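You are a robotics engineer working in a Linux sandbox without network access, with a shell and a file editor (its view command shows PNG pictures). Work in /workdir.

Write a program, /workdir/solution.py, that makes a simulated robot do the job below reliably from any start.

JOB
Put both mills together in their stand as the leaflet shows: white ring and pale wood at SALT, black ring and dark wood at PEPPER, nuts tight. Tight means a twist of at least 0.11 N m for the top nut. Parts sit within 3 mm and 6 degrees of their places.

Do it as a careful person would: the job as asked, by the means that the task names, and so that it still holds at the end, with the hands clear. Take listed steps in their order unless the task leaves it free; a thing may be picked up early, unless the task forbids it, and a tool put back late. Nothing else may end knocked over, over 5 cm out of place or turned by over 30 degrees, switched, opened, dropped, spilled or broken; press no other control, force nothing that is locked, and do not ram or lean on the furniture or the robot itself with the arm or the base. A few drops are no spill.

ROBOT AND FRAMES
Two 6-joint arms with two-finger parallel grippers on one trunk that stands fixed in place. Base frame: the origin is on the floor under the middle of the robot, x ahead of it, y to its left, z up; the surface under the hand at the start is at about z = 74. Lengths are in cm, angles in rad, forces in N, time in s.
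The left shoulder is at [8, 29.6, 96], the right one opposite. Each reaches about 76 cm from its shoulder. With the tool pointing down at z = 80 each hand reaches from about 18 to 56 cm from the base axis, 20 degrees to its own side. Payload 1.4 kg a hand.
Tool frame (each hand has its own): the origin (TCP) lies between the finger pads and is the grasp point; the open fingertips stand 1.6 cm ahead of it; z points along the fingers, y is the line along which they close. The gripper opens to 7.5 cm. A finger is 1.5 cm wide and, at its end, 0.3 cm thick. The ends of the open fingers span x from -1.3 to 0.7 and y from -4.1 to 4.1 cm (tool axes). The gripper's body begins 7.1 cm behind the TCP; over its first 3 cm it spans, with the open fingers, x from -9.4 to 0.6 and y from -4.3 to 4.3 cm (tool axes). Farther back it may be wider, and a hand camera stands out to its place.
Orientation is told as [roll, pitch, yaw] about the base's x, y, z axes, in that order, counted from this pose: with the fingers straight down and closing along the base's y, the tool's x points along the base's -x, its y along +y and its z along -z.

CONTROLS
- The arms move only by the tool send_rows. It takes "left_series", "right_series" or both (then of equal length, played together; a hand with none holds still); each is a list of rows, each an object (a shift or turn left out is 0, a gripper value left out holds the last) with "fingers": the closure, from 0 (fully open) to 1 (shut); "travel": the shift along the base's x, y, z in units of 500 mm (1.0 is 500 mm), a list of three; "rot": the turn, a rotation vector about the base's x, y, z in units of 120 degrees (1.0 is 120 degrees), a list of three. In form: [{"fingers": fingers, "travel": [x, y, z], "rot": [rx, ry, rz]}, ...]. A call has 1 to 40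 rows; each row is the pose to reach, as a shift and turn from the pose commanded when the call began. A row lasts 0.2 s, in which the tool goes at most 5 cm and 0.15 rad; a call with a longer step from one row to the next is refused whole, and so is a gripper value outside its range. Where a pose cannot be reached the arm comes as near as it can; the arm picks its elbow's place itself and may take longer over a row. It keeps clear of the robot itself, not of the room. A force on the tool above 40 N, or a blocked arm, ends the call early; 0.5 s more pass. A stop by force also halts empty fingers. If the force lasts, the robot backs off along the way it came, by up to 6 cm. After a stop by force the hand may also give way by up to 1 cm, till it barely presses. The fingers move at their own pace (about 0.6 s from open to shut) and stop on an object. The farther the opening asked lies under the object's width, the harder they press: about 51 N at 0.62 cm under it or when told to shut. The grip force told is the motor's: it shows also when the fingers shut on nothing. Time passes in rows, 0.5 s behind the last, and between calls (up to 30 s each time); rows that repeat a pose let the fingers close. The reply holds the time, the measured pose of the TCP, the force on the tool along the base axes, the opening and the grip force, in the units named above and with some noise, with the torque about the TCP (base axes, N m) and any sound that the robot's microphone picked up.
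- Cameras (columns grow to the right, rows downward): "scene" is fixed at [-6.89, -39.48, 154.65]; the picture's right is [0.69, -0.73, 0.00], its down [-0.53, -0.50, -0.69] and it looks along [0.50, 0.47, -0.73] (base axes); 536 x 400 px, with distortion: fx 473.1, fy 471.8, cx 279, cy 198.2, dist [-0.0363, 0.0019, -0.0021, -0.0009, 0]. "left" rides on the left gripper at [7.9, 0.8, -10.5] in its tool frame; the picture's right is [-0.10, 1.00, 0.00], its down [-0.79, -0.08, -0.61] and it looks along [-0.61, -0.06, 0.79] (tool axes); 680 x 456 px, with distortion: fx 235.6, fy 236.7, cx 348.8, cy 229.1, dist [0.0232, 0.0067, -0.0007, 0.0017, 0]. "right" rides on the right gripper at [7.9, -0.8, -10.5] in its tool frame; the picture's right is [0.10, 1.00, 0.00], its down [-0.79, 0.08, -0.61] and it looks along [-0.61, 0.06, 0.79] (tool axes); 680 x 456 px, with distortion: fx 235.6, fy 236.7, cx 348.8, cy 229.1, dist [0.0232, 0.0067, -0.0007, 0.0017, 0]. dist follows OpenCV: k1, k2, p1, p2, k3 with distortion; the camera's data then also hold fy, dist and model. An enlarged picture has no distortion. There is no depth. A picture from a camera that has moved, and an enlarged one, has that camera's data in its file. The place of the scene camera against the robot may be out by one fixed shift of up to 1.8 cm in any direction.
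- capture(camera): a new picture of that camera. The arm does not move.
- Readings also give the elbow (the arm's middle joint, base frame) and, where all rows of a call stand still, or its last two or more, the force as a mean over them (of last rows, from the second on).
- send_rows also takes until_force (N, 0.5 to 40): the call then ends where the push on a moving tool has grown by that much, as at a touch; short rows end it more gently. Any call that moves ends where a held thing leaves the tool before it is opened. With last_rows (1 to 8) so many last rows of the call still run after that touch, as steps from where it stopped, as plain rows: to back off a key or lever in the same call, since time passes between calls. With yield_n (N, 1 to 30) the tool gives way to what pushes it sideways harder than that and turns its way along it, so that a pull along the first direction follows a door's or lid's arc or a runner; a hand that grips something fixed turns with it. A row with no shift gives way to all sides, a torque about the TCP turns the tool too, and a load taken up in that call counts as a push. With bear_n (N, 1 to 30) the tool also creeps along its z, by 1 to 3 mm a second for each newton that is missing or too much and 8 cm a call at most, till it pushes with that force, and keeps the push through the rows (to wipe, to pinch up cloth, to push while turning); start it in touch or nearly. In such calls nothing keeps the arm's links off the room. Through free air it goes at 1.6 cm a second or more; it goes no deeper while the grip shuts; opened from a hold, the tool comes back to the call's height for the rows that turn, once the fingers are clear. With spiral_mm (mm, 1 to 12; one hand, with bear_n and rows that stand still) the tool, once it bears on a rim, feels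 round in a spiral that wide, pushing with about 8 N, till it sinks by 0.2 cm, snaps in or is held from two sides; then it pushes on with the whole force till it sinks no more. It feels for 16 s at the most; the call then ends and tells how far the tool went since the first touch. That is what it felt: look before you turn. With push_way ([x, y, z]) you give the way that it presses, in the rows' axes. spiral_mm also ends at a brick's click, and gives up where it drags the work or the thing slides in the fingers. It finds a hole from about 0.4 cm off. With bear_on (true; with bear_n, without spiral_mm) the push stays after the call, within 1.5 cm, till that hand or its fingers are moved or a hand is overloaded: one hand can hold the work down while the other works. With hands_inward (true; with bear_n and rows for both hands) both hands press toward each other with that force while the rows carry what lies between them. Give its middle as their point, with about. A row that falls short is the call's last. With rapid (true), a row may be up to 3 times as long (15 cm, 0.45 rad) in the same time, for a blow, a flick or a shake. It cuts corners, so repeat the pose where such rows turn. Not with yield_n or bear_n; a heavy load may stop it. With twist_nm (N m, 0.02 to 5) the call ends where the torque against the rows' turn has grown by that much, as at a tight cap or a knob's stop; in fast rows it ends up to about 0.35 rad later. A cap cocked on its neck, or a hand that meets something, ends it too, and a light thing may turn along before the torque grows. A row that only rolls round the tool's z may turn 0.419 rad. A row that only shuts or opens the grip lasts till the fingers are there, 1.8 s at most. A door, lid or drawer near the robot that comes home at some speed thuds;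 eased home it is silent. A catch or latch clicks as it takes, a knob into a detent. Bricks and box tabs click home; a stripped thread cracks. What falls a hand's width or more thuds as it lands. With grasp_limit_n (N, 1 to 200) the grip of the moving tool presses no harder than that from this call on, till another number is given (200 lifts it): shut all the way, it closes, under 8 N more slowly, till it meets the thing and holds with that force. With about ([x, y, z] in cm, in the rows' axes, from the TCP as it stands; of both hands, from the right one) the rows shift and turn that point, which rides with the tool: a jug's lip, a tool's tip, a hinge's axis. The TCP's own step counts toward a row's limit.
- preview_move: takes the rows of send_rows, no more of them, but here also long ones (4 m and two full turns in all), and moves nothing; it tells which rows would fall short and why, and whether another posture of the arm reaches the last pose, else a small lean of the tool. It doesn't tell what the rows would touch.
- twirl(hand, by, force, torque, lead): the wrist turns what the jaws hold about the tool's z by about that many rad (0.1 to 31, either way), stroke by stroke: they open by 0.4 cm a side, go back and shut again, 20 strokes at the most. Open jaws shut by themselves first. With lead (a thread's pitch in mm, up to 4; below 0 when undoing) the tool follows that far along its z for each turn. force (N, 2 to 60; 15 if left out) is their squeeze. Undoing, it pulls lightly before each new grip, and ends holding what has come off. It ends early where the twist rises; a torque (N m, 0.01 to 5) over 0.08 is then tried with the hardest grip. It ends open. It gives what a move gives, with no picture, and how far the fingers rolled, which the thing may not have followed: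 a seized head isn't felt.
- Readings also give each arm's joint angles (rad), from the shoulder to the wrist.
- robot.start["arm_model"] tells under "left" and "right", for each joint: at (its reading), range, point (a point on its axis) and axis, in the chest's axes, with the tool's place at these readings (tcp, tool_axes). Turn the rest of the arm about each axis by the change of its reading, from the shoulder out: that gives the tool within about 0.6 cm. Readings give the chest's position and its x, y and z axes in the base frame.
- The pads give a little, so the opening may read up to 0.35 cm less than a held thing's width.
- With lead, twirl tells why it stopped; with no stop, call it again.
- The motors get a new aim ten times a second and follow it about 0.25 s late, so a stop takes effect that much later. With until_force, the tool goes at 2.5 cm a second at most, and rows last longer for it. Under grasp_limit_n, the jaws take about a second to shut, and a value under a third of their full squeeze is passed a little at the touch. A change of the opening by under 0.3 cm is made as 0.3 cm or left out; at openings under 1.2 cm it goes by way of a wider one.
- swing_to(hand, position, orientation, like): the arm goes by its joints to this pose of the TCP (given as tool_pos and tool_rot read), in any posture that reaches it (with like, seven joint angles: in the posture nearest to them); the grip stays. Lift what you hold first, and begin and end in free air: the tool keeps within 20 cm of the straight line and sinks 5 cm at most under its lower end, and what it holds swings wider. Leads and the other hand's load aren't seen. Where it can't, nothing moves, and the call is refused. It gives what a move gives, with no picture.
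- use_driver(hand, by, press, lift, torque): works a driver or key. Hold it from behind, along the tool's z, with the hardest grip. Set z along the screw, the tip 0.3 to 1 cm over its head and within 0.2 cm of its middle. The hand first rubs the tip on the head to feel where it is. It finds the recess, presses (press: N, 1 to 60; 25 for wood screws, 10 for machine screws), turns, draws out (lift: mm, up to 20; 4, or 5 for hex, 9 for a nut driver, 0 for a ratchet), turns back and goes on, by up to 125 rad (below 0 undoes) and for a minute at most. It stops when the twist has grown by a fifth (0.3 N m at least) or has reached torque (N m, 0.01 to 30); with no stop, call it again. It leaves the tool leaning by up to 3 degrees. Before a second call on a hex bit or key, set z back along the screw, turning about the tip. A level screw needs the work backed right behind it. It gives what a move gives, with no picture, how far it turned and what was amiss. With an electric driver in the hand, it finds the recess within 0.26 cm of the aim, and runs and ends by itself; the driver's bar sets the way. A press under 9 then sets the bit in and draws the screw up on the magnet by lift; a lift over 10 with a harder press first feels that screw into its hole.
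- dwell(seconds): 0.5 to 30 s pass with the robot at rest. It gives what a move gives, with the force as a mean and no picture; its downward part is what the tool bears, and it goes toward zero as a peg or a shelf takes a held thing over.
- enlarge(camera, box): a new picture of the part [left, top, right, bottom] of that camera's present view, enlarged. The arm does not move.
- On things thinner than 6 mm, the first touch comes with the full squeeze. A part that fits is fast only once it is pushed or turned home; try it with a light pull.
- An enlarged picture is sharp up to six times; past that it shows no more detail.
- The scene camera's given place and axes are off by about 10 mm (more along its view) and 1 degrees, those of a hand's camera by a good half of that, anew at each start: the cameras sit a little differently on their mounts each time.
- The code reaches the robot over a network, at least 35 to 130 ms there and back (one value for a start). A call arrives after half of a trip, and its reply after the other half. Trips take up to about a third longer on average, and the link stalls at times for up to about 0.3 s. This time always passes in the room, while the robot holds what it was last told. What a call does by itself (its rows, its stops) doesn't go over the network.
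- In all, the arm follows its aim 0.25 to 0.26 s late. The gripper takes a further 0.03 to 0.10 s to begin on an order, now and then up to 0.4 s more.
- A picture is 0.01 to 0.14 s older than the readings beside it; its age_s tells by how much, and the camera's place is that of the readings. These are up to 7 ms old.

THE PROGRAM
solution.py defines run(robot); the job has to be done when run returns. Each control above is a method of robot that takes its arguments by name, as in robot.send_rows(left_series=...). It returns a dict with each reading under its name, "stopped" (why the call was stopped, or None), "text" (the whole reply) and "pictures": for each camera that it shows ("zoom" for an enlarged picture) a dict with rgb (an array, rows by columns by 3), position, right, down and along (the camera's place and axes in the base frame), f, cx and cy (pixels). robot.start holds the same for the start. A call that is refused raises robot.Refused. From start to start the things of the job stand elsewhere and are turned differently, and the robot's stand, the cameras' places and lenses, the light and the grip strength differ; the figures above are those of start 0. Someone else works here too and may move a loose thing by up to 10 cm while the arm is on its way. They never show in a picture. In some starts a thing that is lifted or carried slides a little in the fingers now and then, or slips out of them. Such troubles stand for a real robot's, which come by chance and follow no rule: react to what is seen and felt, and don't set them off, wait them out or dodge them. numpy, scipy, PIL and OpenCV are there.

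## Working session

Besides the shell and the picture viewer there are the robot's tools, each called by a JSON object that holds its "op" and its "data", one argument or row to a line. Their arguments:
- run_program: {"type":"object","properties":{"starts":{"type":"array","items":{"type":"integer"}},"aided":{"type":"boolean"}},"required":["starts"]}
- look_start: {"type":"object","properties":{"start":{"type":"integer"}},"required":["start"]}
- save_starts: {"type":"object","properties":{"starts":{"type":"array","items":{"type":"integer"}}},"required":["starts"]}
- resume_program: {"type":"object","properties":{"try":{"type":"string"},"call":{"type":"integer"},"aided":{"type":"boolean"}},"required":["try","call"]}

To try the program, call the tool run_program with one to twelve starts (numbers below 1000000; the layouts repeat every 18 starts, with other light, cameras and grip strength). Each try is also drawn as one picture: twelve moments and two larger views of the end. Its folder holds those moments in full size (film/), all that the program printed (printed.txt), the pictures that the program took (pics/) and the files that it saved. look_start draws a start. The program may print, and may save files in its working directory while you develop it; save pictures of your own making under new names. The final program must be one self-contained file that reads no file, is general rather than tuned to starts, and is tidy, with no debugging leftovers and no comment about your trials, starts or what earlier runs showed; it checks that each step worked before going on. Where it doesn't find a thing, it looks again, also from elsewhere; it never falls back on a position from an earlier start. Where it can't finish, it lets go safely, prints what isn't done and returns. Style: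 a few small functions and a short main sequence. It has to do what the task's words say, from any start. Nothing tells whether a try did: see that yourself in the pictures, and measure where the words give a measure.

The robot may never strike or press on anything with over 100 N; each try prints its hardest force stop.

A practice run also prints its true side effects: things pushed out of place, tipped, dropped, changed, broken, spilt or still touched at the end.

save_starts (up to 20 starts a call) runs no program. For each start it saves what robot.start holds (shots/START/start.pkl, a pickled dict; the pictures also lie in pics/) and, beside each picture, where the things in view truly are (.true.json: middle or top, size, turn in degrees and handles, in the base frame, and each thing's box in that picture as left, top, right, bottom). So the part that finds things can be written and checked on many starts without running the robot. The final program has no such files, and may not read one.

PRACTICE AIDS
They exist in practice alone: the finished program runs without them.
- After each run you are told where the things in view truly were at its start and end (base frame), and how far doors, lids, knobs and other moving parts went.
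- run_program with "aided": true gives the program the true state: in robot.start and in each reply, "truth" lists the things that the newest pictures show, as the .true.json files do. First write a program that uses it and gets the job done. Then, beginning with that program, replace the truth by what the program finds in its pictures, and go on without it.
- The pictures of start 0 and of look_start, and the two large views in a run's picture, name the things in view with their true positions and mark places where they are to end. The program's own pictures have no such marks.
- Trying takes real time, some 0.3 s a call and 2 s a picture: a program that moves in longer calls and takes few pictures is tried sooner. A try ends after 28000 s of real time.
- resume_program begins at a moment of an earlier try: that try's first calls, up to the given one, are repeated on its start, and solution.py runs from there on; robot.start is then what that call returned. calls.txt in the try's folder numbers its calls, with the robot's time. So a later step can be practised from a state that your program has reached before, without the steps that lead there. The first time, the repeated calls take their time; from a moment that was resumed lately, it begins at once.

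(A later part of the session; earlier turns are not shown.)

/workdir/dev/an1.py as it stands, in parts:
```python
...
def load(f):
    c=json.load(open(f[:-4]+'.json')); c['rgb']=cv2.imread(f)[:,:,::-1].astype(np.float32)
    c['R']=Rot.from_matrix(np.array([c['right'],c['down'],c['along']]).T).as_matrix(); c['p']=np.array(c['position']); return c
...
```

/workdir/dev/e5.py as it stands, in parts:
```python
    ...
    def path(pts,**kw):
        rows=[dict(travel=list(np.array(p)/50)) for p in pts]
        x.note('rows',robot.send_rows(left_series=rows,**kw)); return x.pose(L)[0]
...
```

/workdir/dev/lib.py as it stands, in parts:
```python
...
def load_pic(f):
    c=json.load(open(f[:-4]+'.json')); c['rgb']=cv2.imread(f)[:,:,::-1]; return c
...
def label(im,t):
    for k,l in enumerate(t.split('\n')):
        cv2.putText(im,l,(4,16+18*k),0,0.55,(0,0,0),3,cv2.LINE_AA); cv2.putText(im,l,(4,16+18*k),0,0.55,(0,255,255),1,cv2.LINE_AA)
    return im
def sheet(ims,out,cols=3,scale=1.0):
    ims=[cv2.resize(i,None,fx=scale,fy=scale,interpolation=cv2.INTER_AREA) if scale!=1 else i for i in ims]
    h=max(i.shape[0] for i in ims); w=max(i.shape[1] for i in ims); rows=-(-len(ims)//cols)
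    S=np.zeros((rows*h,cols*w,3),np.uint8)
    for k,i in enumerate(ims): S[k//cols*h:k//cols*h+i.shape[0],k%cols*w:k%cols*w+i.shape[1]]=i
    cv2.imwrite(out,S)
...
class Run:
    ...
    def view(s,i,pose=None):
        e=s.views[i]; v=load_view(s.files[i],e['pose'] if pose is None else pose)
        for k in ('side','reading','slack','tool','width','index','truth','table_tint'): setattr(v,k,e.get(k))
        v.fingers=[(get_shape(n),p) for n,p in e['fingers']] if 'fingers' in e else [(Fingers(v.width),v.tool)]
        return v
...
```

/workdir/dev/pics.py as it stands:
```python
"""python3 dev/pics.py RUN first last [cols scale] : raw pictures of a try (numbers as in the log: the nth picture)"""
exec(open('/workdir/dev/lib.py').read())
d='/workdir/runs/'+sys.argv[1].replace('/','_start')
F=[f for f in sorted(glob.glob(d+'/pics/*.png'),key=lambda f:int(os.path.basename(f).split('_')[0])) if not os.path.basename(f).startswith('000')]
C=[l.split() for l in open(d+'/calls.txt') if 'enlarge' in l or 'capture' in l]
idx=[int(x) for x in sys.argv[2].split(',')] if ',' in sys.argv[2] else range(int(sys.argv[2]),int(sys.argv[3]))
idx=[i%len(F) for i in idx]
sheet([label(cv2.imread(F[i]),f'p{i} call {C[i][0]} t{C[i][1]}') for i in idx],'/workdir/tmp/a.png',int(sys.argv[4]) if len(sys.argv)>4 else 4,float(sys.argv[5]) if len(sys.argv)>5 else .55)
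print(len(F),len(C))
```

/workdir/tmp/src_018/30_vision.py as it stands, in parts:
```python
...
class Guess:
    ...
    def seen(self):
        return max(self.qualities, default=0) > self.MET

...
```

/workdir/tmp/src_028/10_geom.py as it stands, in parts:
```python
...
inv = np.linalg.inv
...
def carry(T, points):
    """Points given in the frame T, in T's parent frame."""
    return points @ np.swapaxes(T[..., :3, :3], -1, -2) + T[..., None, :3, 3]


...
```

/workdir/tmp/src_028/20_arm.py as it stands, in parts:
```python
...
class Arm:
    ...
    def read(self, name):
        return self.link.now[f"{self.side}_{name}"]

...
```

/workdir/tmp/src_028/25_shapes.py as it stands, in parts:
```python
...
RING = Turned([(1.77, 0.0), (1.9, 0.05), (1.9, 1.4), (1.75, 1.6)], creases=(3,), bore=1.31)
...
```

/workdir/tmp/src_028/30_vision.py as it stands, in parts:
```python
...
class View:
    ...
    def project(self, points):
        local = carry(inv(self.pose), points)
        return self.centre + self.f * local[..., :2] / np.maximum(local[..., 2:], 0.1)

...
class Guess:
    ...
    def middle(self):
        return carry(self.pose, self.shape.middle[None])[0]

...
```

```bash
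cd /workdir && cut -c1-230 runs/030_start123/log.txt | sed -n 18,100p; cat dev/show.py
```

```text
[  49 p 28 1018.7]   cal right True votes 16.00 q 0.99 vis 0.83 shift [ 0.03  0.01 -0.  ] [ 0.04  0.05 -0.01]
[  51 p 29 1024.8]   cal right True votes 17.00 q 0.98 vis 0.55 shift [ 0.01 -0.01 -0.  ] [-0.02 -0.04 -0.  ]
[  51 p 29 1024.8] CAL stand [50.25  3.5  76.  ] 173.3 salt [-5.8  0.6  0. ] truth ([50.4, 3.4, 75.0], 173.0)
[  89 p 53 1068.1]     m [31, 32, 43, 44] STAND q[0.36 0.44 0.68 0.64] d[ 0.03 -0.04 -0.  ]
[  91 p 53 1077.6]    watch True left [46.7   4.8  95.33]
[  94 p 54 1090.8]    watch True right [46.29  5.29 95.07]
[  95 p 55 1090.8]     m [53, 54] HEAD q[0.81 0.85] d[0.12 0.27 0.01]
[  95 p 55 1090.8]   sits True head foot [55.95  2.23 85.  ] ax [0. 0.] | err [-0.11 -0.07  0.  ] z 85.0 tilt 0 yaw 46.0
[  95 p 55 1090.8] STOCK salt 4 -> 4
[  97 p 55 1104.0]    watch True left [40.17 12.27 92.49]
[ 100 p 56 1115.2]    watch True right [36.86 -2.83 92.05]
[ 101 p 57 1115.2]     m [55, 56] BARREL q[0.95 0.91] d[ 0.19  0.03 -0.04]
[ 101 p 57 1115.2]   sits True barrel foot [44.42  3.58 76.  ] ax [0. 0.] | err [-0.23 -0.02  0.  ] z 76.0 tilt 0 yaw -41.0
[ 101 p 57 1115.2] STOCK pepper 3 -> 3
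[ 101 p 57 1115.2] SURVEY [('sp', 55.9, 2.2), ('riP', 55.9, 2.2), ('baP', 55.9, 2.2), ('heP', 55.9, 2.2), ('sp', 44.4, 3.6), ('riD', 44.4, 3.6), ('baD', 44.4, 3.6), ('heD', 48.2, 11.4), ('nu', 51.8, -13.8), ('nu', 67.6, 41.3)] mis
[ 101 p 57 1115.2] PICK head left [48.15 11.41 74.  ] angle 38.0 score 3.8 to None
[ 105 p 58 1131.3]     b [57] HEAD round 0 q [0.68] d [-0.26 -0.06  0.08] turn 0 all [0.68, 0.68, 0.77]
[ 107 p 59 1140.8]     b [58] HEAD round 2 q [0.73] d [-0.03  0.02  0.1 ] turn 91 all [0.54, 0.54, 0.73]
[ 108 p 59 1152.0]   replan
[ 109 p 59 1159.3]    watch True left [24.54  8.23 92.45]
[ 112 p 60 1171.0]    watch True right [24.22  8.96 92.35]
[ 113 p 61 1171.0]     b [59, 60] HEAD round 2 q [0.72 0.69] d [0.25 0.11 0.2 ] turn 119 all [0.39, 0.39, 0.69]
[ 113 p 61 1171.0]   INSPECT True head foot [49.24 12.56 78.12] ax [-29.7 -28.2] | err [ 0.15 -0.02 -0.12] z 73.1 tilt 155 yaw 32.0
[ 113 p 61 1171.0] PICK head left [49.24 12.56 78.12] angle 135.0 score 3.0 to [30.33 49.67 76.54]
[ 117 p 62 1212.8]     b [61] HEAD round 0 q [0.49] d [0. 0. 0.] turn 0 all [0.49, 0.49]
[ 117 p 62 1212.8]   locate 0.49 head foot [49.24 12.56 78.12] ax [-29.7 -28.2] | err [ 0.15 -0.02 -0.12] z 73.1 tilt 155 yaw 32.0
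[ 117 p 62 1212.8] TROUBLE the head is not where it was @ ['add_part', 'pick_up', 'lose']
[ 156 p 86 1257.0]     m [64, 65, 76, 77] STAND q[0.91 0.95 0.98 0.98] d[-0.01  0.02 -0.  ]
[ 158 p 86 1265.9]    watch True left [46.74  4.89 95.33]
[ 161 p 87 1277.5]    watch True right [49.7  -5.15 93.01]
[ 162 p 88 1277.5]     m [86, 87] HEAD q[0.78 0.84] d[0.08 0.26 0.03]
[ 162 p 88 1277.5]   sits True head foot [55.95  2.23 85.  ] ax [0. 0.] | err [-0.11 -0.07  0.  ] z 85.0 tilt 0 yaw 46.0
[ 162 p 88 1277.5] STOCK salt 4 -> 4
[ 164 p 88 1289.0]    watch True left [40.29 12.28 92.41]
[ 167 p 89 1300.2]    watch True right [36.74 -2.73 92.08]
[ 168 p 90 1300.2]     m [88, 89] BARREL q[0.94 0.87] d[ 0.22  0.05 -0.06]
[ 168 p 90 1300.2]   sits True barrel foot [44.42  3.58 76.  ] ax [0. 0.] | err [-0.23 -0.02  0.  ] z 76.0 tilt 0 yaw -41.0
[ 168 p 90 1300.2] STOCK pepper 3 -> 3
[ 168 p 90 1300.2] SURVEY [('nu', 51.8, -13.7), ('nu', 67.5, 41.4), ('sp', 55.9, 2.2), ('riP', 55.9, 2.2), ('baP', 55.9, 2.2), ('heP', 55.9, 2.2), ('sp', 44.4, 3.6), ('riD', 44.4, 3.6), ('baD', 44.4, 3.6), ('heD', 48.1, 11.5)] mis
[ 168 p 90 1300.2] PICK head left [48.15 11.48 74.  ] angle 38.0 score 3.9 to None
[ 172 p 91 1314.8]     b [90] HEAD round 2 q [0.8] d [-0.3  -0.02  0.25] turn 61 all [0.67, 0.67, 0.8]
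[ 173 p 91 1323.2]   replan
[ 174 p 91 1330.7]    watch True left [30.99  9.64 92.12]
[ 177 p 92 1342.4]    watch True right [30.78 10.09 92.46]
[ 178 p 93 1342.4]     b [91, 92] HEAD round 2 q [0.7  0.69] d [0.27 0.   0.08] turn 158 all [0.49, 0.49, 0.69]
[ 178 p 93 1342.4]   INSPECT True head foot [49.28 12.67 77.95] ax [-30.4 -31.5] | err [ 0.16 -0.04 -0.17] z 73.1 tilt 155 yaw 32.0
[ 178 p 93 1342.4] PICK head left [49.28 12.67 77.95] angle 135.0 score 3.0 to [33.67 52.33 76.54]
[ 182 p 94 1384.7]     b [93] HEAD round 0 q [0.52] d [0. 0. 0.] turn 0 all [0.52, 0.53]
[ 182 p 94 1384.7]   locate 0.52 head foot [49.28 12.67 77.95] ax [-30.4 -31.5] | err [ 0.16 -0.04 -0.17] z 73.1 tilt 155 yaw 32.0
[ 182 p 94 1384.7] TROUBLE the head is not where it was @ ['add_part', 'pick_up', 'lose']
[ 184 p 94 1390.5] END real 455
"""python3 dev/show.py [cols scale] RUN:pic ... : pictures with all fits made in them (cyan prior, red result)"""
exec(open('/workdir/dev/lib.py').read())
A=sys.argv[1:]; cols,scale=(int(A.pop(0)),float(A.pop(0))) if ':' not in A[0] else (3,.75); R={}; ims=[]
for a in A:
    d,ps=a.split(':'); d=d if '_' in d else d.replace('/','_start'); r=R.setdefault(d,None) or Run(d); R[d]=r
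    for p in map(int,ps.split(',')):
        F=[e for e in r.fits if e['index']==p]; F=list({str(e['shape']):e for e in sorted(F,key=lambda e:e['quality'])}.values())
        v=r.view(p,F[0]['cam'] if F else None); items=[]
        for e in F:
            h=[(get_shape(n),q) for n,q in e['hiders']]; sh=get_shape(e['shape']); M=v.pose@inv(e['cam'])
            items+=[(sh,M@e['T'],(255,200,0),h),(sh,M@e['pose'],(0,0,255),h)]
        ims.append(label(draw(v,items),f"{d} p{p} {v.side}\n"+' '.join(f"{e['shape']} {e['quality']:.2f}" for e in F)))
sheet(ims,'/workdir/tmp/a.png',cols,scale)
```

```bash
cd /workdir && python3 - <<'E'
exec(open('dev/lib.py').read())
r=Run('030_start123'); print(len(r.files), len(r.views), [os.path.basename(f) for f in r.files[:4]], [os.path.basename(f) for f in r.files[-3:]], min(r.views), max(r.views))
E
python3 dev/show.py 4 .6 030/123:57,58,59,60,61,90,91,93
```

```text
94 92 ['634_left.png', '635_right.png', '636_zoom.png', '638_zoom.png'] ['816_zoom.png', '820_zoom.png', '824_zoom.png'] 2 93
```

View /workdir/tmp/a.png

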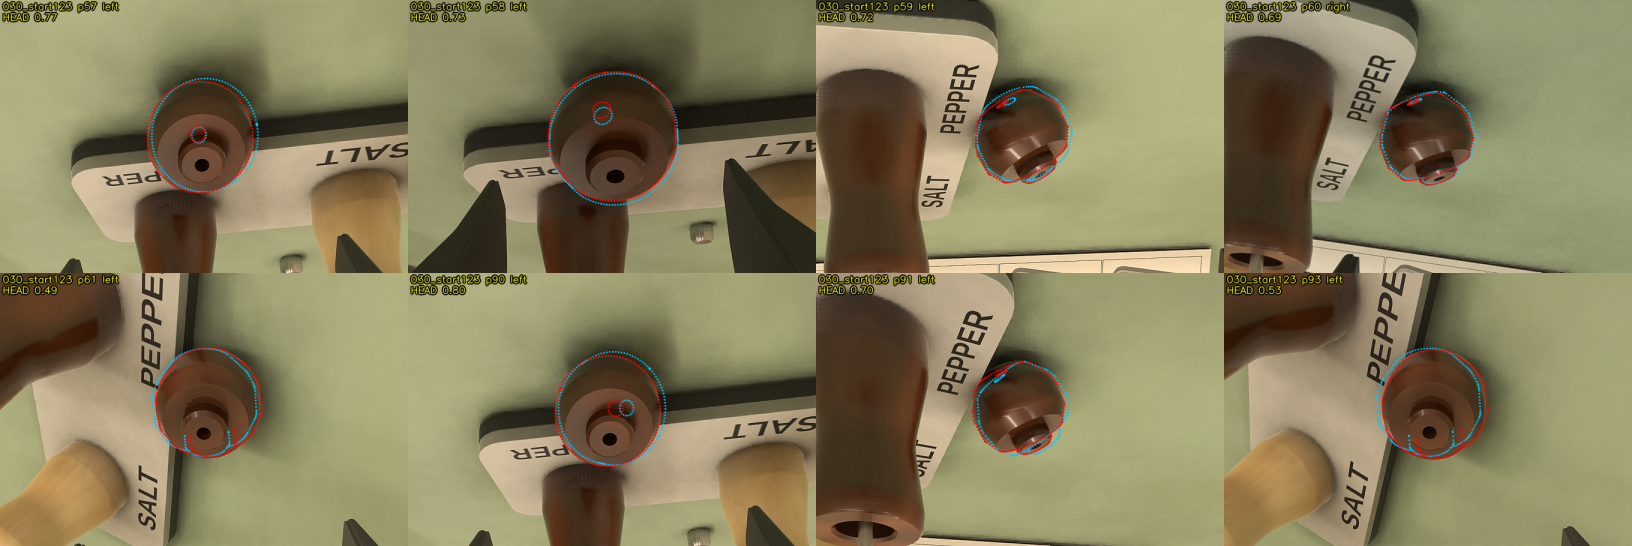

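```bash
cd /workdir; python3 - <<'E'
C=[l.split() for l in open('/workdir/runs/028_start119/calls.txt')]
P=[c for c in C if c[-1] in('enlarge','capture')]
# surveys = runs of paired pictures
print(len(P), C[-1])
print([(i,c[0],int(float(c[1]))) for i,c in enumerate(P)][130:260])
E
```

```text
539 ['1416', '2998.6', 's', 'send_rows']
[(130, '331', 522), (131, '344', 537), (132, '345', 537), (133, '357', 548), (134, '358', 548), (135, '362', 561), (136, '364', 563), (137, '366', 564), (138, '368', 566), (139, '372', 571), (140, '375', 581), (141, '389', 596), (142, '390', 596), (143, '401', 607), (144, '402', 607), (145, '406', 618), (146, '408', 620), (147, '410', 621), (148, '412', 623), (149, '416', 628), (150, '419', 640), (151, '423', 643), (152, '424', 643), (153, '439', 659), (154, '440', 659), (155, '444', 671), (156, '446', 675), (157, '448', 677), (158, '450', 678), (159, '456', 685), (160, '459', 696), (161, '463', 699), (162, '464', 699), (163, '475', 712), (164, '476', 712), (165, '480', 737), (166, '482', 739), (167, '484', 740), (168, '486', 742), (169, '490', 751), (170, '493', 762), (171, '495', 763), (172, '496', 763), (173, '504', 779), (174, '508', 792), (175, '510', 793), (176, '520', 810), (177, '527', 825), (178, '534', 839), (179, '541', 855), (180, '548', 869), (181, '557', 885), (182, '568', 903), (183, '574', 917), (184, '580', 931), (185, '588', 945), (186, '595', 960), (187, '602', 977), (188, '609', 991), (189, '617', 1009), (190, '623', 1023), (191, '630', 1037), (192, '637', 1055), (193, '644', 1064), (194, '655', 1084), (195, '657', 1086), (196, '659', 1087), (197, '661', 1089), (198, '665', 1094), (199, '668', 1104), (200, '671', 1106), (201, '672', 1106), (202, '688', 1120), (203, '689', 1120), (204, '701', 1136), (205, '704', 1148), (206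, '705', 1148), (207, '707', 1150), (208, '708', 1150), (209, '710', 1153), (210, '711', 1153), (211, '713', 1156), (212, '714', 1156), (213, '716', 1159), (214, '717', 1159), (215, '719', 1162), (216, '720', 1162), (217, '723', 1167), (218, '724', 1167), (219, '726', 1170), (220, '727', 1170), (221, '729', 1172), (222, '730', 1173), (223, '732', 1175), (224, '733', 1175), (225, '735', 1178), (226, '736', 1178), (227, '738', 1181), (228, '739', 1181), (229, '742', 1189), (230, '745', 1203), (231, '748', 1217), (232, '751', 1229), (233, '754', 1242), (234, '757', 1256), (235, '760', 1270), (236, '763', 1283), (237, '767', 1297), (238, '769', 1299), (239, '771', 1300), (240, '773', 1301), (241, '777', 1308), (242, '785', 1323), (243, '788', 1335), (244, '792', 1349), (245, '794', 1352), (246, '796', 1353), (247, '798', 1355), (248, '802', 1363), (249, '811', 1380), (250, '814', 1392), (251, '818', 1408), (252, '819', 1408), (253, '821', 1410), (254, '822', 1410), (255, '824', 1413), (256, '825', 1413), (257, '827', 1415), (258, '828', 1416), (259, '830', 1419)]
```

```bash
cd /workdir && python3 dev/pics.py 028/119 194,196,197,198,199,200,201,202,203,204,229,230,231,232,233,234 0 4 .6
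```

```text
539 539
```

View /workdir/tmp/a.png

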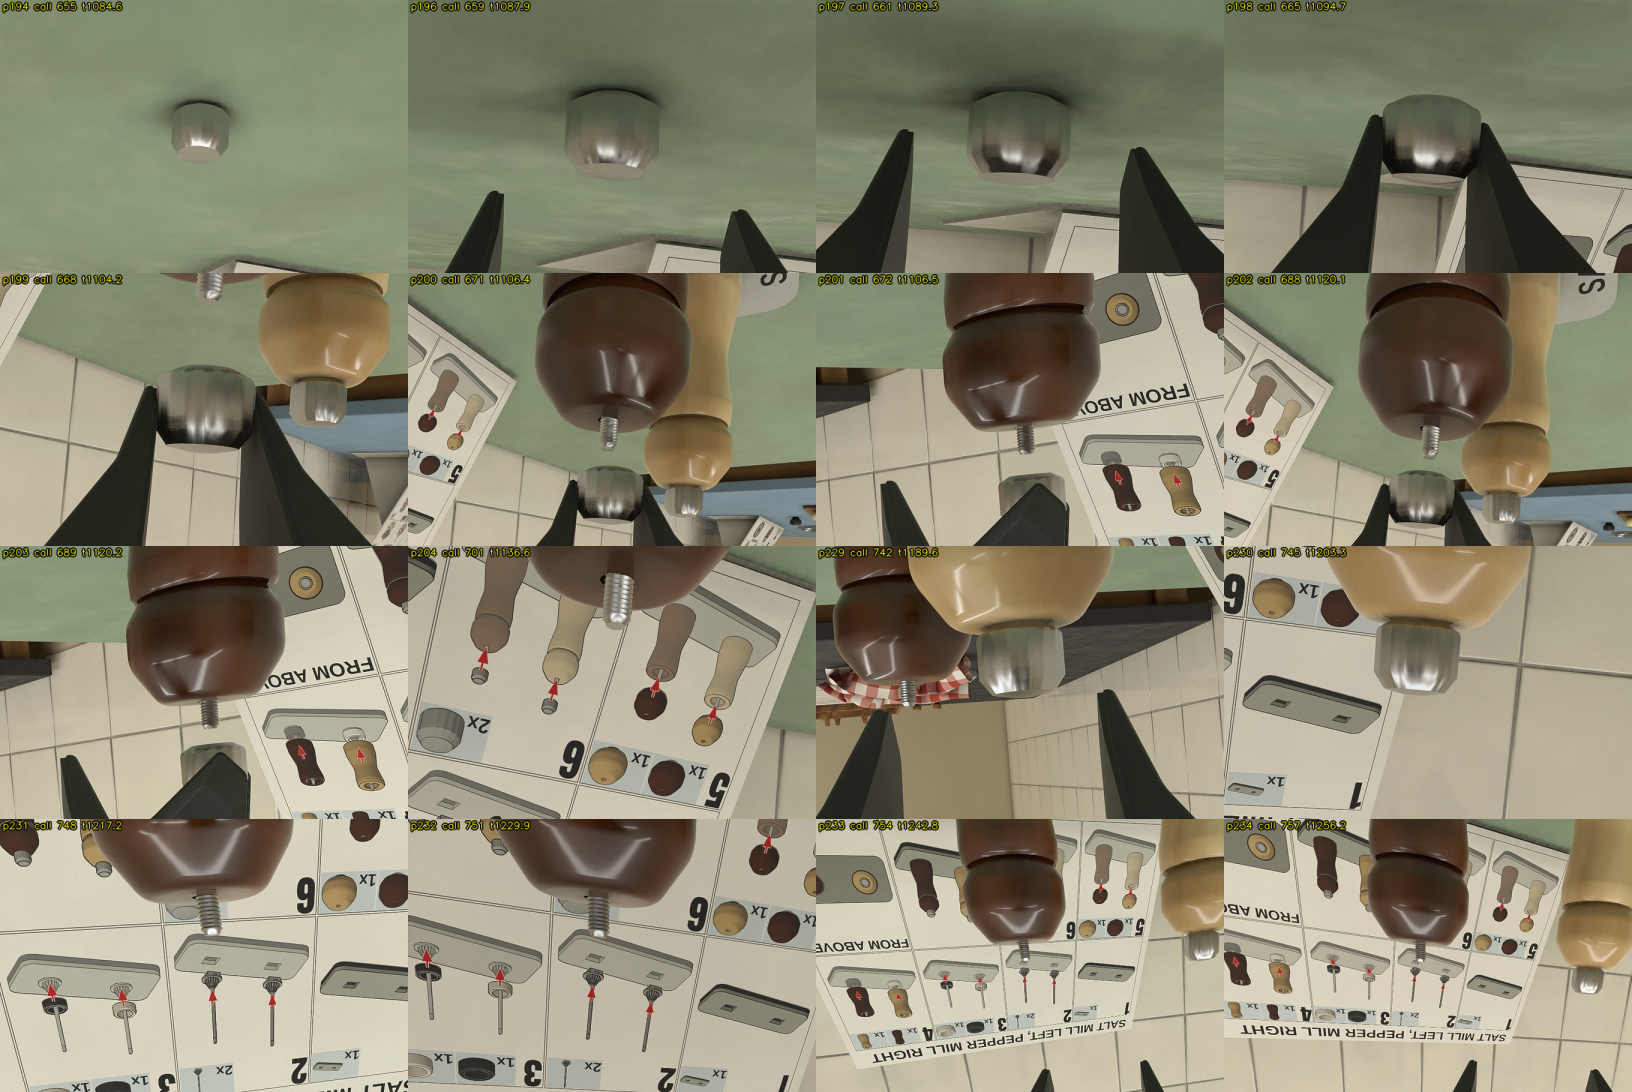

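```bash
cd /workdir && for r in 020 021 022 024 025 028; do echo "== $r"; cat runs/${r}_*/printed.txt | grep -i "looking again" | sed 's/(stopped in row [0-9]* ([a-z]* hand)/(/; s/the \(left\|right\) arm/arm/' | cut -c1-90 | sort | uniq -c | sort -rn; done; grep -c . runs/028_*/printed.txt
```

```text
== 020
      4 Looking again: the nut is out of reach.
      2 Looking again: the barrel is not where it was.
      1 Looking again: the nut does not sit right.
== 021
     30 Looking again: no spindle for the pepper mill is within reach.
     15 Looking again: dropped on purpose.
      8 Looking again: no barrel for the pepper mill is within reach.
      7 Looking again: the ring is not where it was.
      7 Looking again: no ring for the salt mill is within reach.
      7 Looking again: no head for the pepper mill is within reach.
      3 Looking again: arm was stopped (: the held thing left the tool; the commanded pose is now 
      1 Looking again: the nut is not where it was.
      1 Looking again: the nut is not on its spindle.
== 022
     21 Looking again: dropped on purpose.
     17 Looking again: the nut is not where it was.
      6 Looking again: no spindle for the pepper mill is within reach.
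      6 Looking again: no barrel for the pepper mill is within reach.
      4 Looking again: the ring is not where it was.
      3 Looking again: arm was stopped (: the held thing left the tool; the commanded pose is now 
      2 Looking again: the barrel is not where it was.
      2 Looking again: arm was stopped (: the force on the tool passed its limit at 40 N (the read
      1 Looking again: there is no place for the spindle.
      1 Looking again: there is no place for the nut.
      1 Looking again: the nut is not properly in the hand.
      1 Looking again: the nut is not on its spindle.
      1 Looking again: the head would not go home.
      1 Looking again: the head is not where it was.
      1 Looking again: arm was stopped (: the force on the tool passed its limit at 43 N (the read
== 024
      9 Looking again: dropped on purpose.
      5 Looking again: the nut is not on its spindle.
      5 Looking again: no barrel for the salt mill is within reach.
      3 Looking again: arm was stopped (: the held thing left the tool; the commanded pose is now 
      2 Looking again: the ring is not where it was.
      1 Looking again: the ring is not properly in the hand.
      1 Looking again: no nut for the pepper mill is within reach.
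== 025
      8 Looking again: no barrel for the salt mill is within reach.
      7 Looking again: arm was stopped (: the held thing left the tool; the commanded pose is now 
      1 Looking again: the spindle's foot was not made out.
      1 Looking again: the ring is not where it was.
      1 Looking again: the nut is not where it was.
== 028
      9 Looking again: the nut is out of reach.
      9 Looking again: the head is not where it was.
      5 Looking again: arm was stopped (: the held thing left the tool; the commanded pose is now 
      3 Looking again: the ring is not where it was.
      2 Looking again: the head would not go home.
      1 Looking again: the nut is not where it was.
      1 Looking again: the nut does not sit right.
      1 Looking again: the barrel is not where it was.
runs/028_start112/printed.txt:2
runs/028_start113/printed.txt:3
runs/028_start114/printed.txt:3
runs/028_start115/printed.txt:2
runs/028_start116/printed.txt:4
runs/028_start117/printed.txt:3
runs/028_start118/printed.txt:3
runs/028_start119/printed.txt:13
runs/028_start120/printed.txt:3
runs/028_start121/printed.txt:3
runs/028_start122/printed.txt:3
runs/028_start123/printed.txt:13
```

```bash
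cd /workdir && grep -h -A3 "  in      nut" runs/02[0124]_*/log.txt | grep -E "in      nut|sits" | cut -c20-200 | head -70; awk '$1>=668 && $1<=702' runs/028_start119/calls.txt | tr '\n' ';'
```

```text
  in      nut foot [44.66  6.33 89.92] ax [ 1.  -0.3] | err [-0.02  0.22 -0.08] z 90.0 tilt 1 yaw 81.0 | w 2.03 F [-4  3  1]
  sits True nut foot [44.62  6.28 89.92] ax [0.1 0.5] | err [ 0.03  0.07 -0.08] z 90.0 tilt 0 yaw 6.0
  in      nut foot [56.15  6.46 90.12] ax [ 0.5 -0.3] | err [-0.03  0.25 -0.08] z 90.1 tilt 5 yaw -159.0 | w 2.13 F [-5 -3  0]
  sits True nut foot [56.19  6.46 90.06] ax [-0.5 -0.5] | err [-0.01  0.13  0.06] z 90.0 tilt 0 yaw 149.0
  in      nut foot [57.57 18.86 89.98] ax [ 0.1 -0.1] | err [ 0.26  0.11 -0.22] z 90.1 tilt 2 yaw 159.0 | w 2.11 F [-1  0  0]
  sits False nut foot [58.03 18.96 90.66] ax [-1.1 -0. ] | err [0.59 0.11 0.66] z 90.0 tilt 0 yaw 84.0
  in      nut foot [55.25  7.35 90.09] ax [0.7 0.1] | err [-0.05 -0.1  -0.11] z 90.2 tilt 1 yaw -75.0 | w 2.11 F [2 0 1]
  sits True nut foot [55.27  7.44 89.96] ax [-0.1 -0.5] | err [-0.05 -0.02 -0.04] z 90.0 tilt 0 yaw -119.0
  in      nut foot [39.74 -2.8  90.11] ax [0.6 0.6] | err [-0.02 -0.12 -0.09] z 90.2 tilt 1 yaw -142.0 | w 2.04 F [-1  0  0]
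  sits True nut foot [39.88 -2.57 89.88] ax [-0.4 -0.1] | err [ 0.1   0.1  -0.12] z 90.0 tilt 0 yaw 143.0
  in      nut foot [51.51 -2.71 89.87] ax [ 0.9 -0.4] | err [ 0.25  0.16 -0.13] z 90.0 tilt 0 yaw -36.0 | w 2.11 F [-2  3  0]
  sits True nut foot [51.51 -2.78 89.97] ax [-0.   0.2] | err [ 0.13  0.09 -0.03] z 90.0 tilt 0 yaw -96.0
  in      nut foot [ 49.29 -28.52  89.89] ax [0.7 0.1] | err [ 0.04 -0.05 -0.11] z 90.0 tilt 0 yaw -94.0 | w 2.06 F [-2  0  1]
  sits True nut foot [ 49.23 -28.58  89.93] ax [-0.3  0.4] | err [-0.04 -0.1  -0.07] z 90.0 tilt 0 yaw -170.0
  in      nut foot [ 42.8  -19.03  89.93] ax [1.4 0.2] | err [ 0.06 -0.06 -0.07] z 90.0 tilt 0 yaw -100.0 | w 2.1 F [-2  0  0]
  sits True nut foot [ 42.54 -19.13  89.92] ax [0.  0.3] | err [-0.13 -0.16 -0.08] z 90.0 tilt 0 yaw 178.0
  in      nut foot [47.26 -2.5  89.97] ax [0.2 0.3] | err [-0.05  0.06 -0.13] z 90.1 tilt 0 yaw 2.0 | w 2.13 F [-2 -1 -2]
  sits True nut foot [47.37 -2.43 89.99] ax [-0.4  0.3] | err [-0.05  0.14 -0.01] z 90.0 tilt 0 yaw -72.0
  in      nut foot [59.09 -4.07 89.92] ax [ 0.3 -0.3] | err [-0.01  0.09 -0.08] z 90.0 tilt 1 yaw -20.0 | w 2.05 F [ 4 -3  3]
  sits True nut foot [58.91 -4.04 89.93] ax [-0.   0.4] | err [ 0.    0.03 -0.07] z 90.0 tilt 0 yaw -50.0
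  in      nut foot [43.19 -7.54 89.92] ax [0.7 0.8] | err [ 0.03 -0.03 -0.08] z 90.0 tilt 0 yaw 103.0 | w 2.06 F [-2  0  0]
  sits True nut foot [43.13 -7.59 89.87] ax [-0.3 -0.2] | err [-0.05 -0.11 -0.13] z 90.0 tilt 0 yaw 21.0
  in      nut foot [54.86 -6.58 89.9 ] ax [ 0.1 -0.2] | err [ 0.09  0.01 -0.1 ] z 90.0 tilt 0 yaw -77.0 | w 2.11 F [2 0 2]
  sits True nut foot [54.81 -6.76 90.  ] ax [-0.3  0.2] | err [ 0.13 -0.16  0.  ] z 90.0 tilt 0 yaw -151.0
  in      nut foot [34.06  7.64 89.92] ax [0.1 0.4] | err [ 0.13 -0.12 -0.08] z 90.0 tilt 0 yaw -90.0 | w 2.04 F [-1 -3  1]
  sits True nut foot [34.03  7.72 89.9 ] ax [-0.4  0.1] | err [ 0.2  -0.05 -0.1 ] z 90.0 tilt 0 yaw -157.0
  in      nut foot [45.28  5.2  89.98] ax [ 0.7 -0.2] | err [ 0.17 -0.08 -0.22] z 90.1 tilt 6 yaw -4.0 | w 2.07 F [-1  0  0]
  sits True nut foot [45.12  5.23 89.89] ax [0.2 0.2] | err [ 0.   -0.04 -0.11] z 90.0 tilt 0 yaw -65.0
  in      nut foot [57.87 11.75 89.93] ax [ 0.6 -0.7] | err [ 0.07  0.1  -0.07] z 90.0 tilt 0 yaw -170.0 | w 2.08 F [2 0 2]
  sits True nut foot [57.81 11.75 90.1 ] ax [-0.1  0.4] | err [0.11 0.11 0.1 ] z 90.0 tilt 0 yaw 115.0
  in      nut foot [57.58  0.09 89.93] ax [0.7 0.2] | err [ 0.09  0.15 -0.17] z 90.1 tilt 1 yaw -20.0 | w 2.05 F [-5 -2  0]
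  sits True nut foot [57.68  0.09 89.96] ax [ 0.9 -0.7] | err [-0.01  0.03 -0.04] z 90.0 tilt 0 yaw -95.0
  in      nut foot [57.69 11.8  89.88] ax [ 1.3 -0.7] | err [-0.02  0.21 -0.12] z 90.0 tilt 0 yaw -168.0 | w 2.06 F [-8  3 -1]
  sits True nut foot [57.78 11.75 90.06] ax [-0.1  0.4] | err [0.04 0.17 0.06] z 90.0 tilt 0 yaw 109.0
  in      nut foot [57.63  0.19 89.94] ax [0.9 0.4] | err [-0.1   0.21 -0.06] z 90.0 tilt 0 yaw -17.0 | w 2.04 F [-4 -3  0]
  sits True nut foot [57.63  0.12 90.05] ax [-0.3 -0. ] | err [-0.11  0.13  0.05] z 90.0 tilt 0 yaw -78.0
  in      nut foot [46.64  2.9  89.86] ax [ 0.9 -0.5] | err [-0.08  0.09 -0.14] z 90.0 tilt 0 yaw 134.0 | w 2.11 F [-4  3 -1]
  sits True nut foot [46.7   2.87 89.89] ax [-0.   0.5] | err [ 0.07  0.07 -0.11] z 90.0 tilt 0 yaw 58.0
  in      nut foot [58.03  4.64 89.84] ax [-0.1 -0.1] | err [-0.1   0.03 -0.16] z 90.0 tilt 0 yaw 91.0 | w 2.04 F [-2  2  1]
  sits True nut foot [58.19  4.58 89.96] ax [-0.1  0.2] | err [ 0.06 -0.03 -0.04] z 90.0 tilt 0 yaw 31.0
  in      nut foot [51.38 17.78 89.92] ax [0.5 0. ] | err [ 0.04  0.07 -0.08] z 90.0 tilt 1 yaw -66.0 | w 2.11 F [-3  2  0]
  sits True nut foot [51.17 17.79 89.9 ] ax [-0.2  0.6] | err [ 0.02 -0.01 -0.1 ] z 90.0 tilt 0 yaw -149.0
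  in      nut foot [51.27  6.1  90.1 ] ax [0.4 0.2] | err [-0.07  0.1  -0.1 ] z 90.1 tilt 1 yaw -46.0 | w 2.08 F [-6 -4 -2]
  sits True nut foot [51.31  6.19 90.01] ax [-0.3 -0.1] | err [0.06 0.08 0.01] z 90.0 tilt 0 yaw -119.0
  in      nut foot [50.21 19.01 89.92] ax [ 1.  -0.4] | err [ 0.02  0.09 -0.08] z 90.0 tilt 1 yaw 115.0 | w 2.11 F [-6  1 -1]
  sits True nut foot [50.13 19.01 89.93] ax [0.2 0.3] | err [ 0.03  0.11 -0.07] z 90.0 tilt 0 yaw 40.0
  in      nut foot [61.68 16.73 89.96] ax [0.8 0. ] | err [ 0.19  0.12 -0.04] z 90.0 tilt 0 yaw -144.0 | w 2.11 F [ 3 -1  1]
  sits True nut foot [61.62 16.69 90.01] ax [-0.2  0.1] | err [ 0.11 -0.02  0.01] z 90.0 tilt 0 yaw 134.0
  in      nut foot [51.59  4.57 89.92] ax [0.5 0.1] | err [ 0.05  0.14 -0.08] z 90.0 tilt 0 yaw 135.0 | w 2.06 F [-2  0  1]
  sits True nut foot [51.58  4.52 90.  ] ax [-0.   0.5] | err [ 0.03 -0.01 -0.  ] z 90.0 tilt 0 yaw 53.0
  in      nut foot [40.09  6.95 89.9 ] ax [0.6 0.7] | err [ 0.05 -0.08 -0.1 ] z 90.0 tilt 0 yaw -170.0 | w 2.1 F [-2 -2  1]
  sits True nut foot [40.17  7.03 89.96] ax [-0.5 -0.3] | err [ 0.01  0.09 -0.04] z 90.0 tilt 0 yaw 114.0
  in      nut foot [46.65  2.83 89.92] ax [ 0.7 -0.1] | err [-0.14  0.01 -0.08] z 90.0 tilt 0 yaw 130.0 | w 2.05 F [-1  1  1]
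  sits True nut foot [46.71  2.8  89.86] ax [-0.2  0.7] | err [ 0.01 -0.01 -0.14] z 90.0 tilt 0 yaw 55.0
  in      nut foot [58.22  4.51 89.88] ax [ 0.3 -0.1] | err [ 0.13 -0.11 -0.12] z 90.0 tilt 0 yaw 91.0 | w 2.05 F [0 1 1]
  sits True nut foot [58.28  4.57 90.04] ax [-0.2  0.3] | err [ 0.08 -0.05  0.04] z 90.0 tilt 0 yaw 25.0
  in      nut foot [43.11 -7.38 90.13] ax [0.4 0. ] | err [-0.03 -0.04 -0.07] z 90.2 tilt 0 yaw 104.0 | w 2.04 F [-2 -1  0]
  sits True nut foot [43.03 -7.49 90.01] ax [-0.4 -0.2] | err [-0.11  0.05  0.01] z 90.0 tilt 0 yaw 22.0
  in      nut foot [54.76 -6.51 89.88] ax [0.7 0.1] | err [ 0.03 -0.07 -0.12] z 90.0 tilt 0 yaw -77.0 | w 2.12 F [-1  0  1]
  sits True nut foot [54.8  -6.6  90.15] ax [-0.2  0.1] | err [ 0.06 -0.06  0.15] z 90.0 tilt 0 yaw -151.0
  in      nut foot [34.07  7.68 89.94] ax [0.3 1. ] | err [-0.01 -0.06 -0.06] z 90.0 tilt 0 yaw -96.0 | w 2.07 F [-3 -4  1]
  sits True nut foot [34.03  7.61 89.89] ax [-0.4 -0.1] | err [ 0.05 -0.15 -0.11] z 90.0 tilt 0 yaw -169.0
  in      nut foot [45.43  5.04 89.83] ax [ 0.1 -0.2] | err [ 0.25 -0.31 -0.17] z 90.0 tilt 1 yaw -7.0 | w 2.07 F [-2  2  1]
  sits True nut foot [45.26  5.06 89.89] ax [ 0.3 -0.1] | err [-0.01 -0.09 -0.11] z 90.0 tilt 0 yaw -74.0
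  in      nut foot [50.01 18.9  89.99] ax [ 1.  -0.1] | err [-0.02 -0.01 -0.01] z 90.0 tilt 0 yaw -19.0 | w 2.08 F [2 0 0]
  sits True nut foot [50.04 18.88 89.94] ax [0.3 0.5] | err [-0.   -0.11 -0.06] z 90.0 tilt 0 yaw -101.0
  in      nut foot [57.92 11.86 89.85] ax [ 0.3 -0.4] | err [ 0.05  0.19 -0.15] z 90.0 tilt 0 yaw -163.0 | w 2.09 F [-4  2  0]
  sits True nut foot [57.77 11.83 89.98] ax [-0.3  0.3] | err [-0.    0.17 -0.02] z 90.0 tilt 0 yaw 115.0
  in      nut foot [57.87  0.29 89.96] ax [0.4 0.2] | err [ 0.1   0.23 -0.04] z 90.0 tilt 0 yaw -11.0 | w 2.04 F [-2  0  1]
  sits True nut foot [57.89  0.   90.05] ax [-0.1  0.1] | err [ 0.11 -0.06  0.05] z 90.0 tilt 0 yaw -86.0
668 1104.2 s enlarge;669 1105.4 s send_rows;670 1106.3 s send_rows;671 1106.4 s enlarge;672 1106.5 s enlarge;673 1107.5 s send_rows;674 1108.4 s send_rows;675 1109.2 s send_rows;676 1110.0 s send_rows;677 1110.8 s send_rows;678 1111.7 s send_rows;679 1112.5 s send_rows;680 1113.4 s send_rows;681 1114.2 s send_rows;682 1115.0 s send_rows;683 1116.2 s send_rows;684 1117.6 s send_rows;685 1118.4 s send_rows;686 1119.2 s send_rows;687 1120.0 s send_rows;688 1120.1 s enlarge;689 1120.2 s enlarge;690 1121.3 s send_rows;691 1122.1 s send_rows;692 1122.9 s send_rows;693 1124.0 s send_rows;694 1125.2 s send_rows;695 1126.4 s send_rows;696 1131.0 s send_rows;697 1132.8 s send_rows;698 1133.7 s send_rows;699 1134.9 s send_rows;700 1136.5 s send_rows;701 1136.6 s enlarge;702 1144.1 s send_rows;
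```

```bash
cd /workdir && python3 - <<'E'
exec(open('dev/lib.py').read())
import collections
out=collections.defaultdict(list)
for d in sorted(glob.glob('runs/02[0-46]_*')+glob.glob('runs/030*')):
    if not os.path.exists(d+'/log.pkl'): continue
    L=pickle.load(open(d+'/log.pkl','rb')); seen={}
    for e in L:
        if e['kind']=='view':
            for t in e['truth'] or []:
                if t.get('tilt',0)>12 and t['centre'][2]<79.5:
                    k=(t['name'].split()[-1],round(t['tilt']/10)*10,round(t['centre'][0]/3),round(t['centre'][1]/3))
                    seen.setdefault(k,[]).append((e['index'],t['tilt'],t['centre']))
    for k,v in seen.items():
        if len(v)>3: out[k[0]].append((d[5:],v[0][1],v[0][2],v[0][0],v[-1][0]))
for k,v in out.items():
    print(k)
    for x in v: print('  ',x)
E
```

```text
barrel
   ('020_start13', 92, [13.6, -56.7, 76.5], 0, 111)
   ('020_start13', 92, [26.9, -53.4, 76.6], 112, 116)
   ('021_start41', 92, [36.6, 25.3, 76.6], 257, 289)
   ('021_start43', 92, [64.7, 22.1, 76.5], 148, 343)
   ('021_start46', 104, [42.4, 14.8, 77.5], 131, 328)
   ('021_start53', 92, [52.0, -27.0, 76.6], 138, 170)
   ('022_start54', 92, [32.5, 44.4, 76.6], 91, 124)
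   ('022_start54', 92, [27.4, 54.6, 76.5], 125, 128)
   ('022_start54', 92, [82.2, 58.6, 2.6], 139, 357)
   ('022_start56', 92, [53.3, 14.7, 76.6], 194, 228)
   ('022_start58', 92, [52.7, 26.9, 76.6], 160, 193)
   ('022_start60', 92, [53.5, -22.3, 76.6], 176, 210)
   ('022_start62', 92, [49.4, 20.5, 76.6], 94, 128)
   ('022_start66', 92, [50.1, -17.2, 76.6], 102, 139)
   ('024_start75', 92, [77.2, 23.9, 76.5], 129, 332)
   ('024_start85', 92, [13.6, -56.7, 76.5], 0, 113)
   ('024_start85', 92, [21.6, -53.9, 76.5], 115, 120)
   ('026_start101', 106, [63.4, 6.6, 77.7], 2, 75)
   ('026_start101', 92, [71.4, 14.2, 76.6], 76, 111)
   ('026_start101', 92, [33.3, 11.4, 76.6], 112, 117)
spindle
   ('021_start36', 83, [56.5, 26.8, 76.6], 58, 276)
   ('021_start37', 96, [45.2, 24.7, 75.1], 69, 292)
   ('021_start41', 96, [36.4, -15.1, 75.1], 58, 228)
   ('021_start43', 96, [26.6, -12.1, 75.1], 76, 108)
   ('021_start46', 96, [43.5, 14.7, 77.1], 131, 328)
   ('021_start51', 99, [42.3, 4.8, 76.7], 58, 276)
   ('022_start55', 96, [63.4, 5.7, 75.1], 58, 278)
   ('022_start60', 89, [29.6, 2.3, 75.9], 58, 135)
   ('022_start64', 96, [28.0, 19.9, 75.1], 69, 103)
   ('022_start64', 96, [35.7, 15.3, 75.1], 104, 137)
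nut
   ('021_start39', 90, [38.9, 3.8, 75.0], 232, 295)
   ('021_start39', 90, [41.5, 0.1, 75.0], 296, 299)
   ('022_start57', 89, [42.8, 35.1, 75.1], 136, 415)
   ('022_start59', 90, [37.3, 53.6, 75.0], 226, 296)
   ('022_start59', 90, [39.2, 53.6, 75.0], 297, 417)
   ('022_start62', 89, [58.8, -18.4, 75.1], 201, 263)
   ('022_start62', 89, [47.1, -29.4, 75.1], 264, 418)
   ('022_start69', 180, [50.6, -17.2, 74.9], 230, 305)
   ('022_start69', 180, [66.2, 32.6, 74.9], 264, 298)
   ('022_start69', 89, [32.8, 41.8, 75.1], 299, 417)
   ('022_start69', 89, [27.2, -54.2, 75.1], 306, 417)
   ('024_start77', 89, [37.2, 59.5, 75.1], 199, 204)
   ('024_start77', 180, [44.8, 47.6, 74.9], 205, 272)
   ('024_start77', 90, [27.4, 53.9, 75.0], 273, 279)
   ('024_start80', 89, [47.9, -21.3, 75.1], 193, 257)
   ('024_start80', 89, [32.1, -17.4, 75.1], 258, 263)
   ('024_start87', 90, [48.2, -11.4, 75.0], 196, 273)
   ('024_start87', 90, [32.5, -12.2, 75.0], 274, 279)
   ('024_start87', 89, [48.7, -17.2, 75.1], 280, 429)
   ('024_start89', 89, [68.8, -28.4, 75.1], 162, 199)
   ('024_start89', 89, [43.2, 18.7, 75.1], 200, 205)
head
   ('021_start42', 124, [50.2, 42.3, 76.6], 154, 186)
   ('021_start42', 90, [51.1, 23.2, 76.6], 187, 191)
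   ('021_start50', 103, [10.4, -3.5, 76.5], 136, 359)
   ('022_start66', 90, [26.7, 53.7, 76.6], 202, 205)
   ('024_start73', 180, [43.2, 27.1, 76.2], 123, 159)
   ('024_start73', 90, [37.1, 36.2, 76.6], 160, 166)
   ('030_start123', 155, [48.1, 11.4, 76.7], 2, 93)
ring
   ('021_start46', 90, [48.9, 15.0, 77.8], 131, 328)
```

```bash
cd /workdir && python3 - <<'E'
exec(open('dev/lib.py').read())
def crops(d,word,lo,hi,n,cond=lambda t:True):
    r=Run(d); out=[]
    for i in range(lo,hi+1):
        e=r.views.get(i)
        if not e: continue
        for t in e['truth'] or []:
            if word in t['name'] and cond(t) and t['centre'][2]<79.5:
                c=load_pic(r.files[i]); x,y,z=carry(inv(e['pose']),np.array([t['centre']]))[0]
                if z>3:
                    u,v=c['cx']+c['f']*x/z,c['cy']+c['f']*y/z; s=c['f']/z
                    if 40<u<640 and 40<v<416: out.append((s,i,u,v))
    out=sorted(out,reverse=True)[:n]; ims=[]
    R={'ring':3.2,'barrel':7,'nut':2.4,'head':4.2}[word]
    for s,i,u,v in out:
        im=cv2.imread(r.files[i]); h=int(R*s); im=cv2.getRectSubPix(im,(2*h,2*h),(float(u),float(v)))
        ims.append(label(cv2.resize(im,(270,270),interpolation=cv2.INTER_CUBIC),f'{d} p{i}'))
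    return ims
ims=crops('021_start46','ring',131,328,3,lambda t:t['tilt']>50)+crops('024_start83','ring',0,120,3)+crops('022_start69','nut',230,305,3,lambda t:t['tilt']>150)+crops('024_start77','nut',205,272,3,lambda t:t['tilt']>150)+crops('024_start73','head',123,159,3,lambda t:t['tilt']>150)+crops('021_start42','head',154,186,3,lambda t:t['tilt']>100)+crops('022_start58','barrel',160,193,3,lambda t:t['tilt']>50)+crops('026_start101','barrel',2,111,3,lambda t:t['tilt']>50)
sheet(ims,'tmp/a.png',6)
E
```

```text
(no output)
```

View /workdir/tmp/a.png

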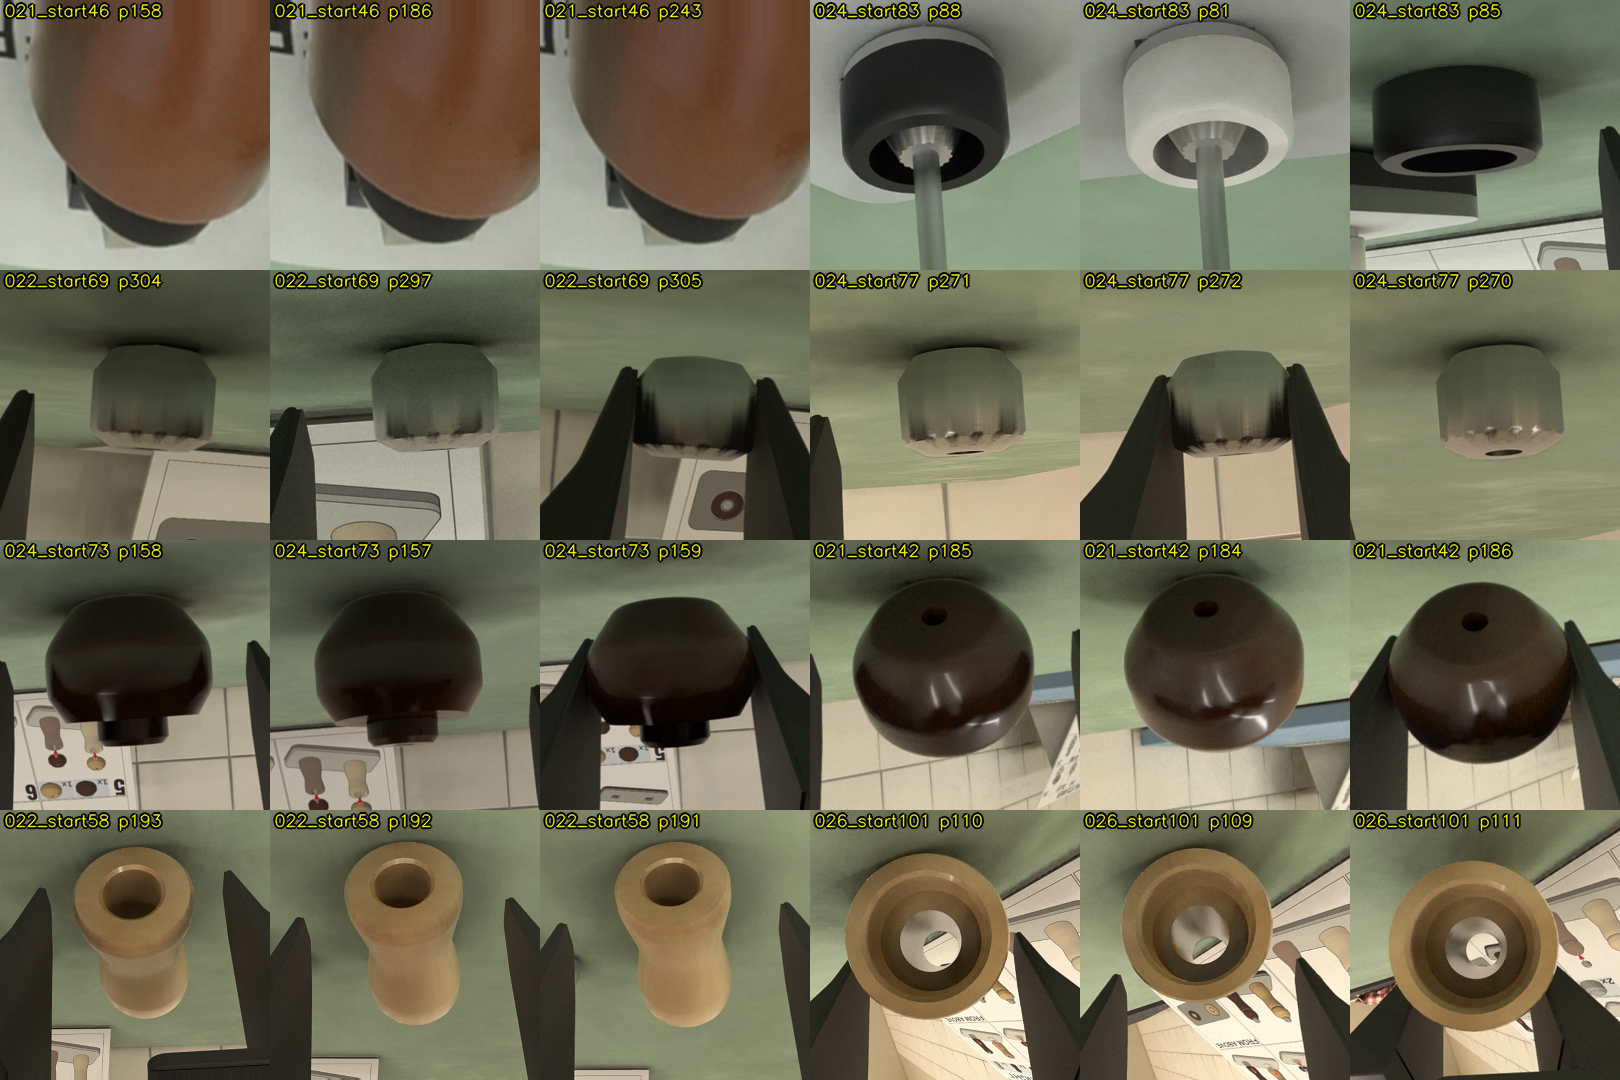

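```bash
cd /workdir && python3 - <<'E'
exec(open('dev/lib.py').read())
ims=[]
for d in ['024_start83','024_start86','024_start88']:
    r=Run(d); F=[e for e in r.fits if e['shape']=='RING' and e['pose'][2,3]>88]
    seen=set()
    for e in F:
        if e['index'] in seen or len(seen)>1: continue
        seen.add(e['index']); v=r.view(e['index'],e['cam']); u,w=v.project(carry(e['pose'],RING.middle[None]))[0]
        im=cv2.getRectSubPix(cv2.imread(r.files[e['index']]),(400,300),(float(u),float(w))); im=np.clip(255*(im/255.)**0.7,0,255).astype(np.uint8)
        ims.append(label(im,f"{d} p{e['index']} q{e['quality']:.2f}"))
sheet(ims,'tmp/a.png',3,1.3)
E
```

```text
(no output)
```

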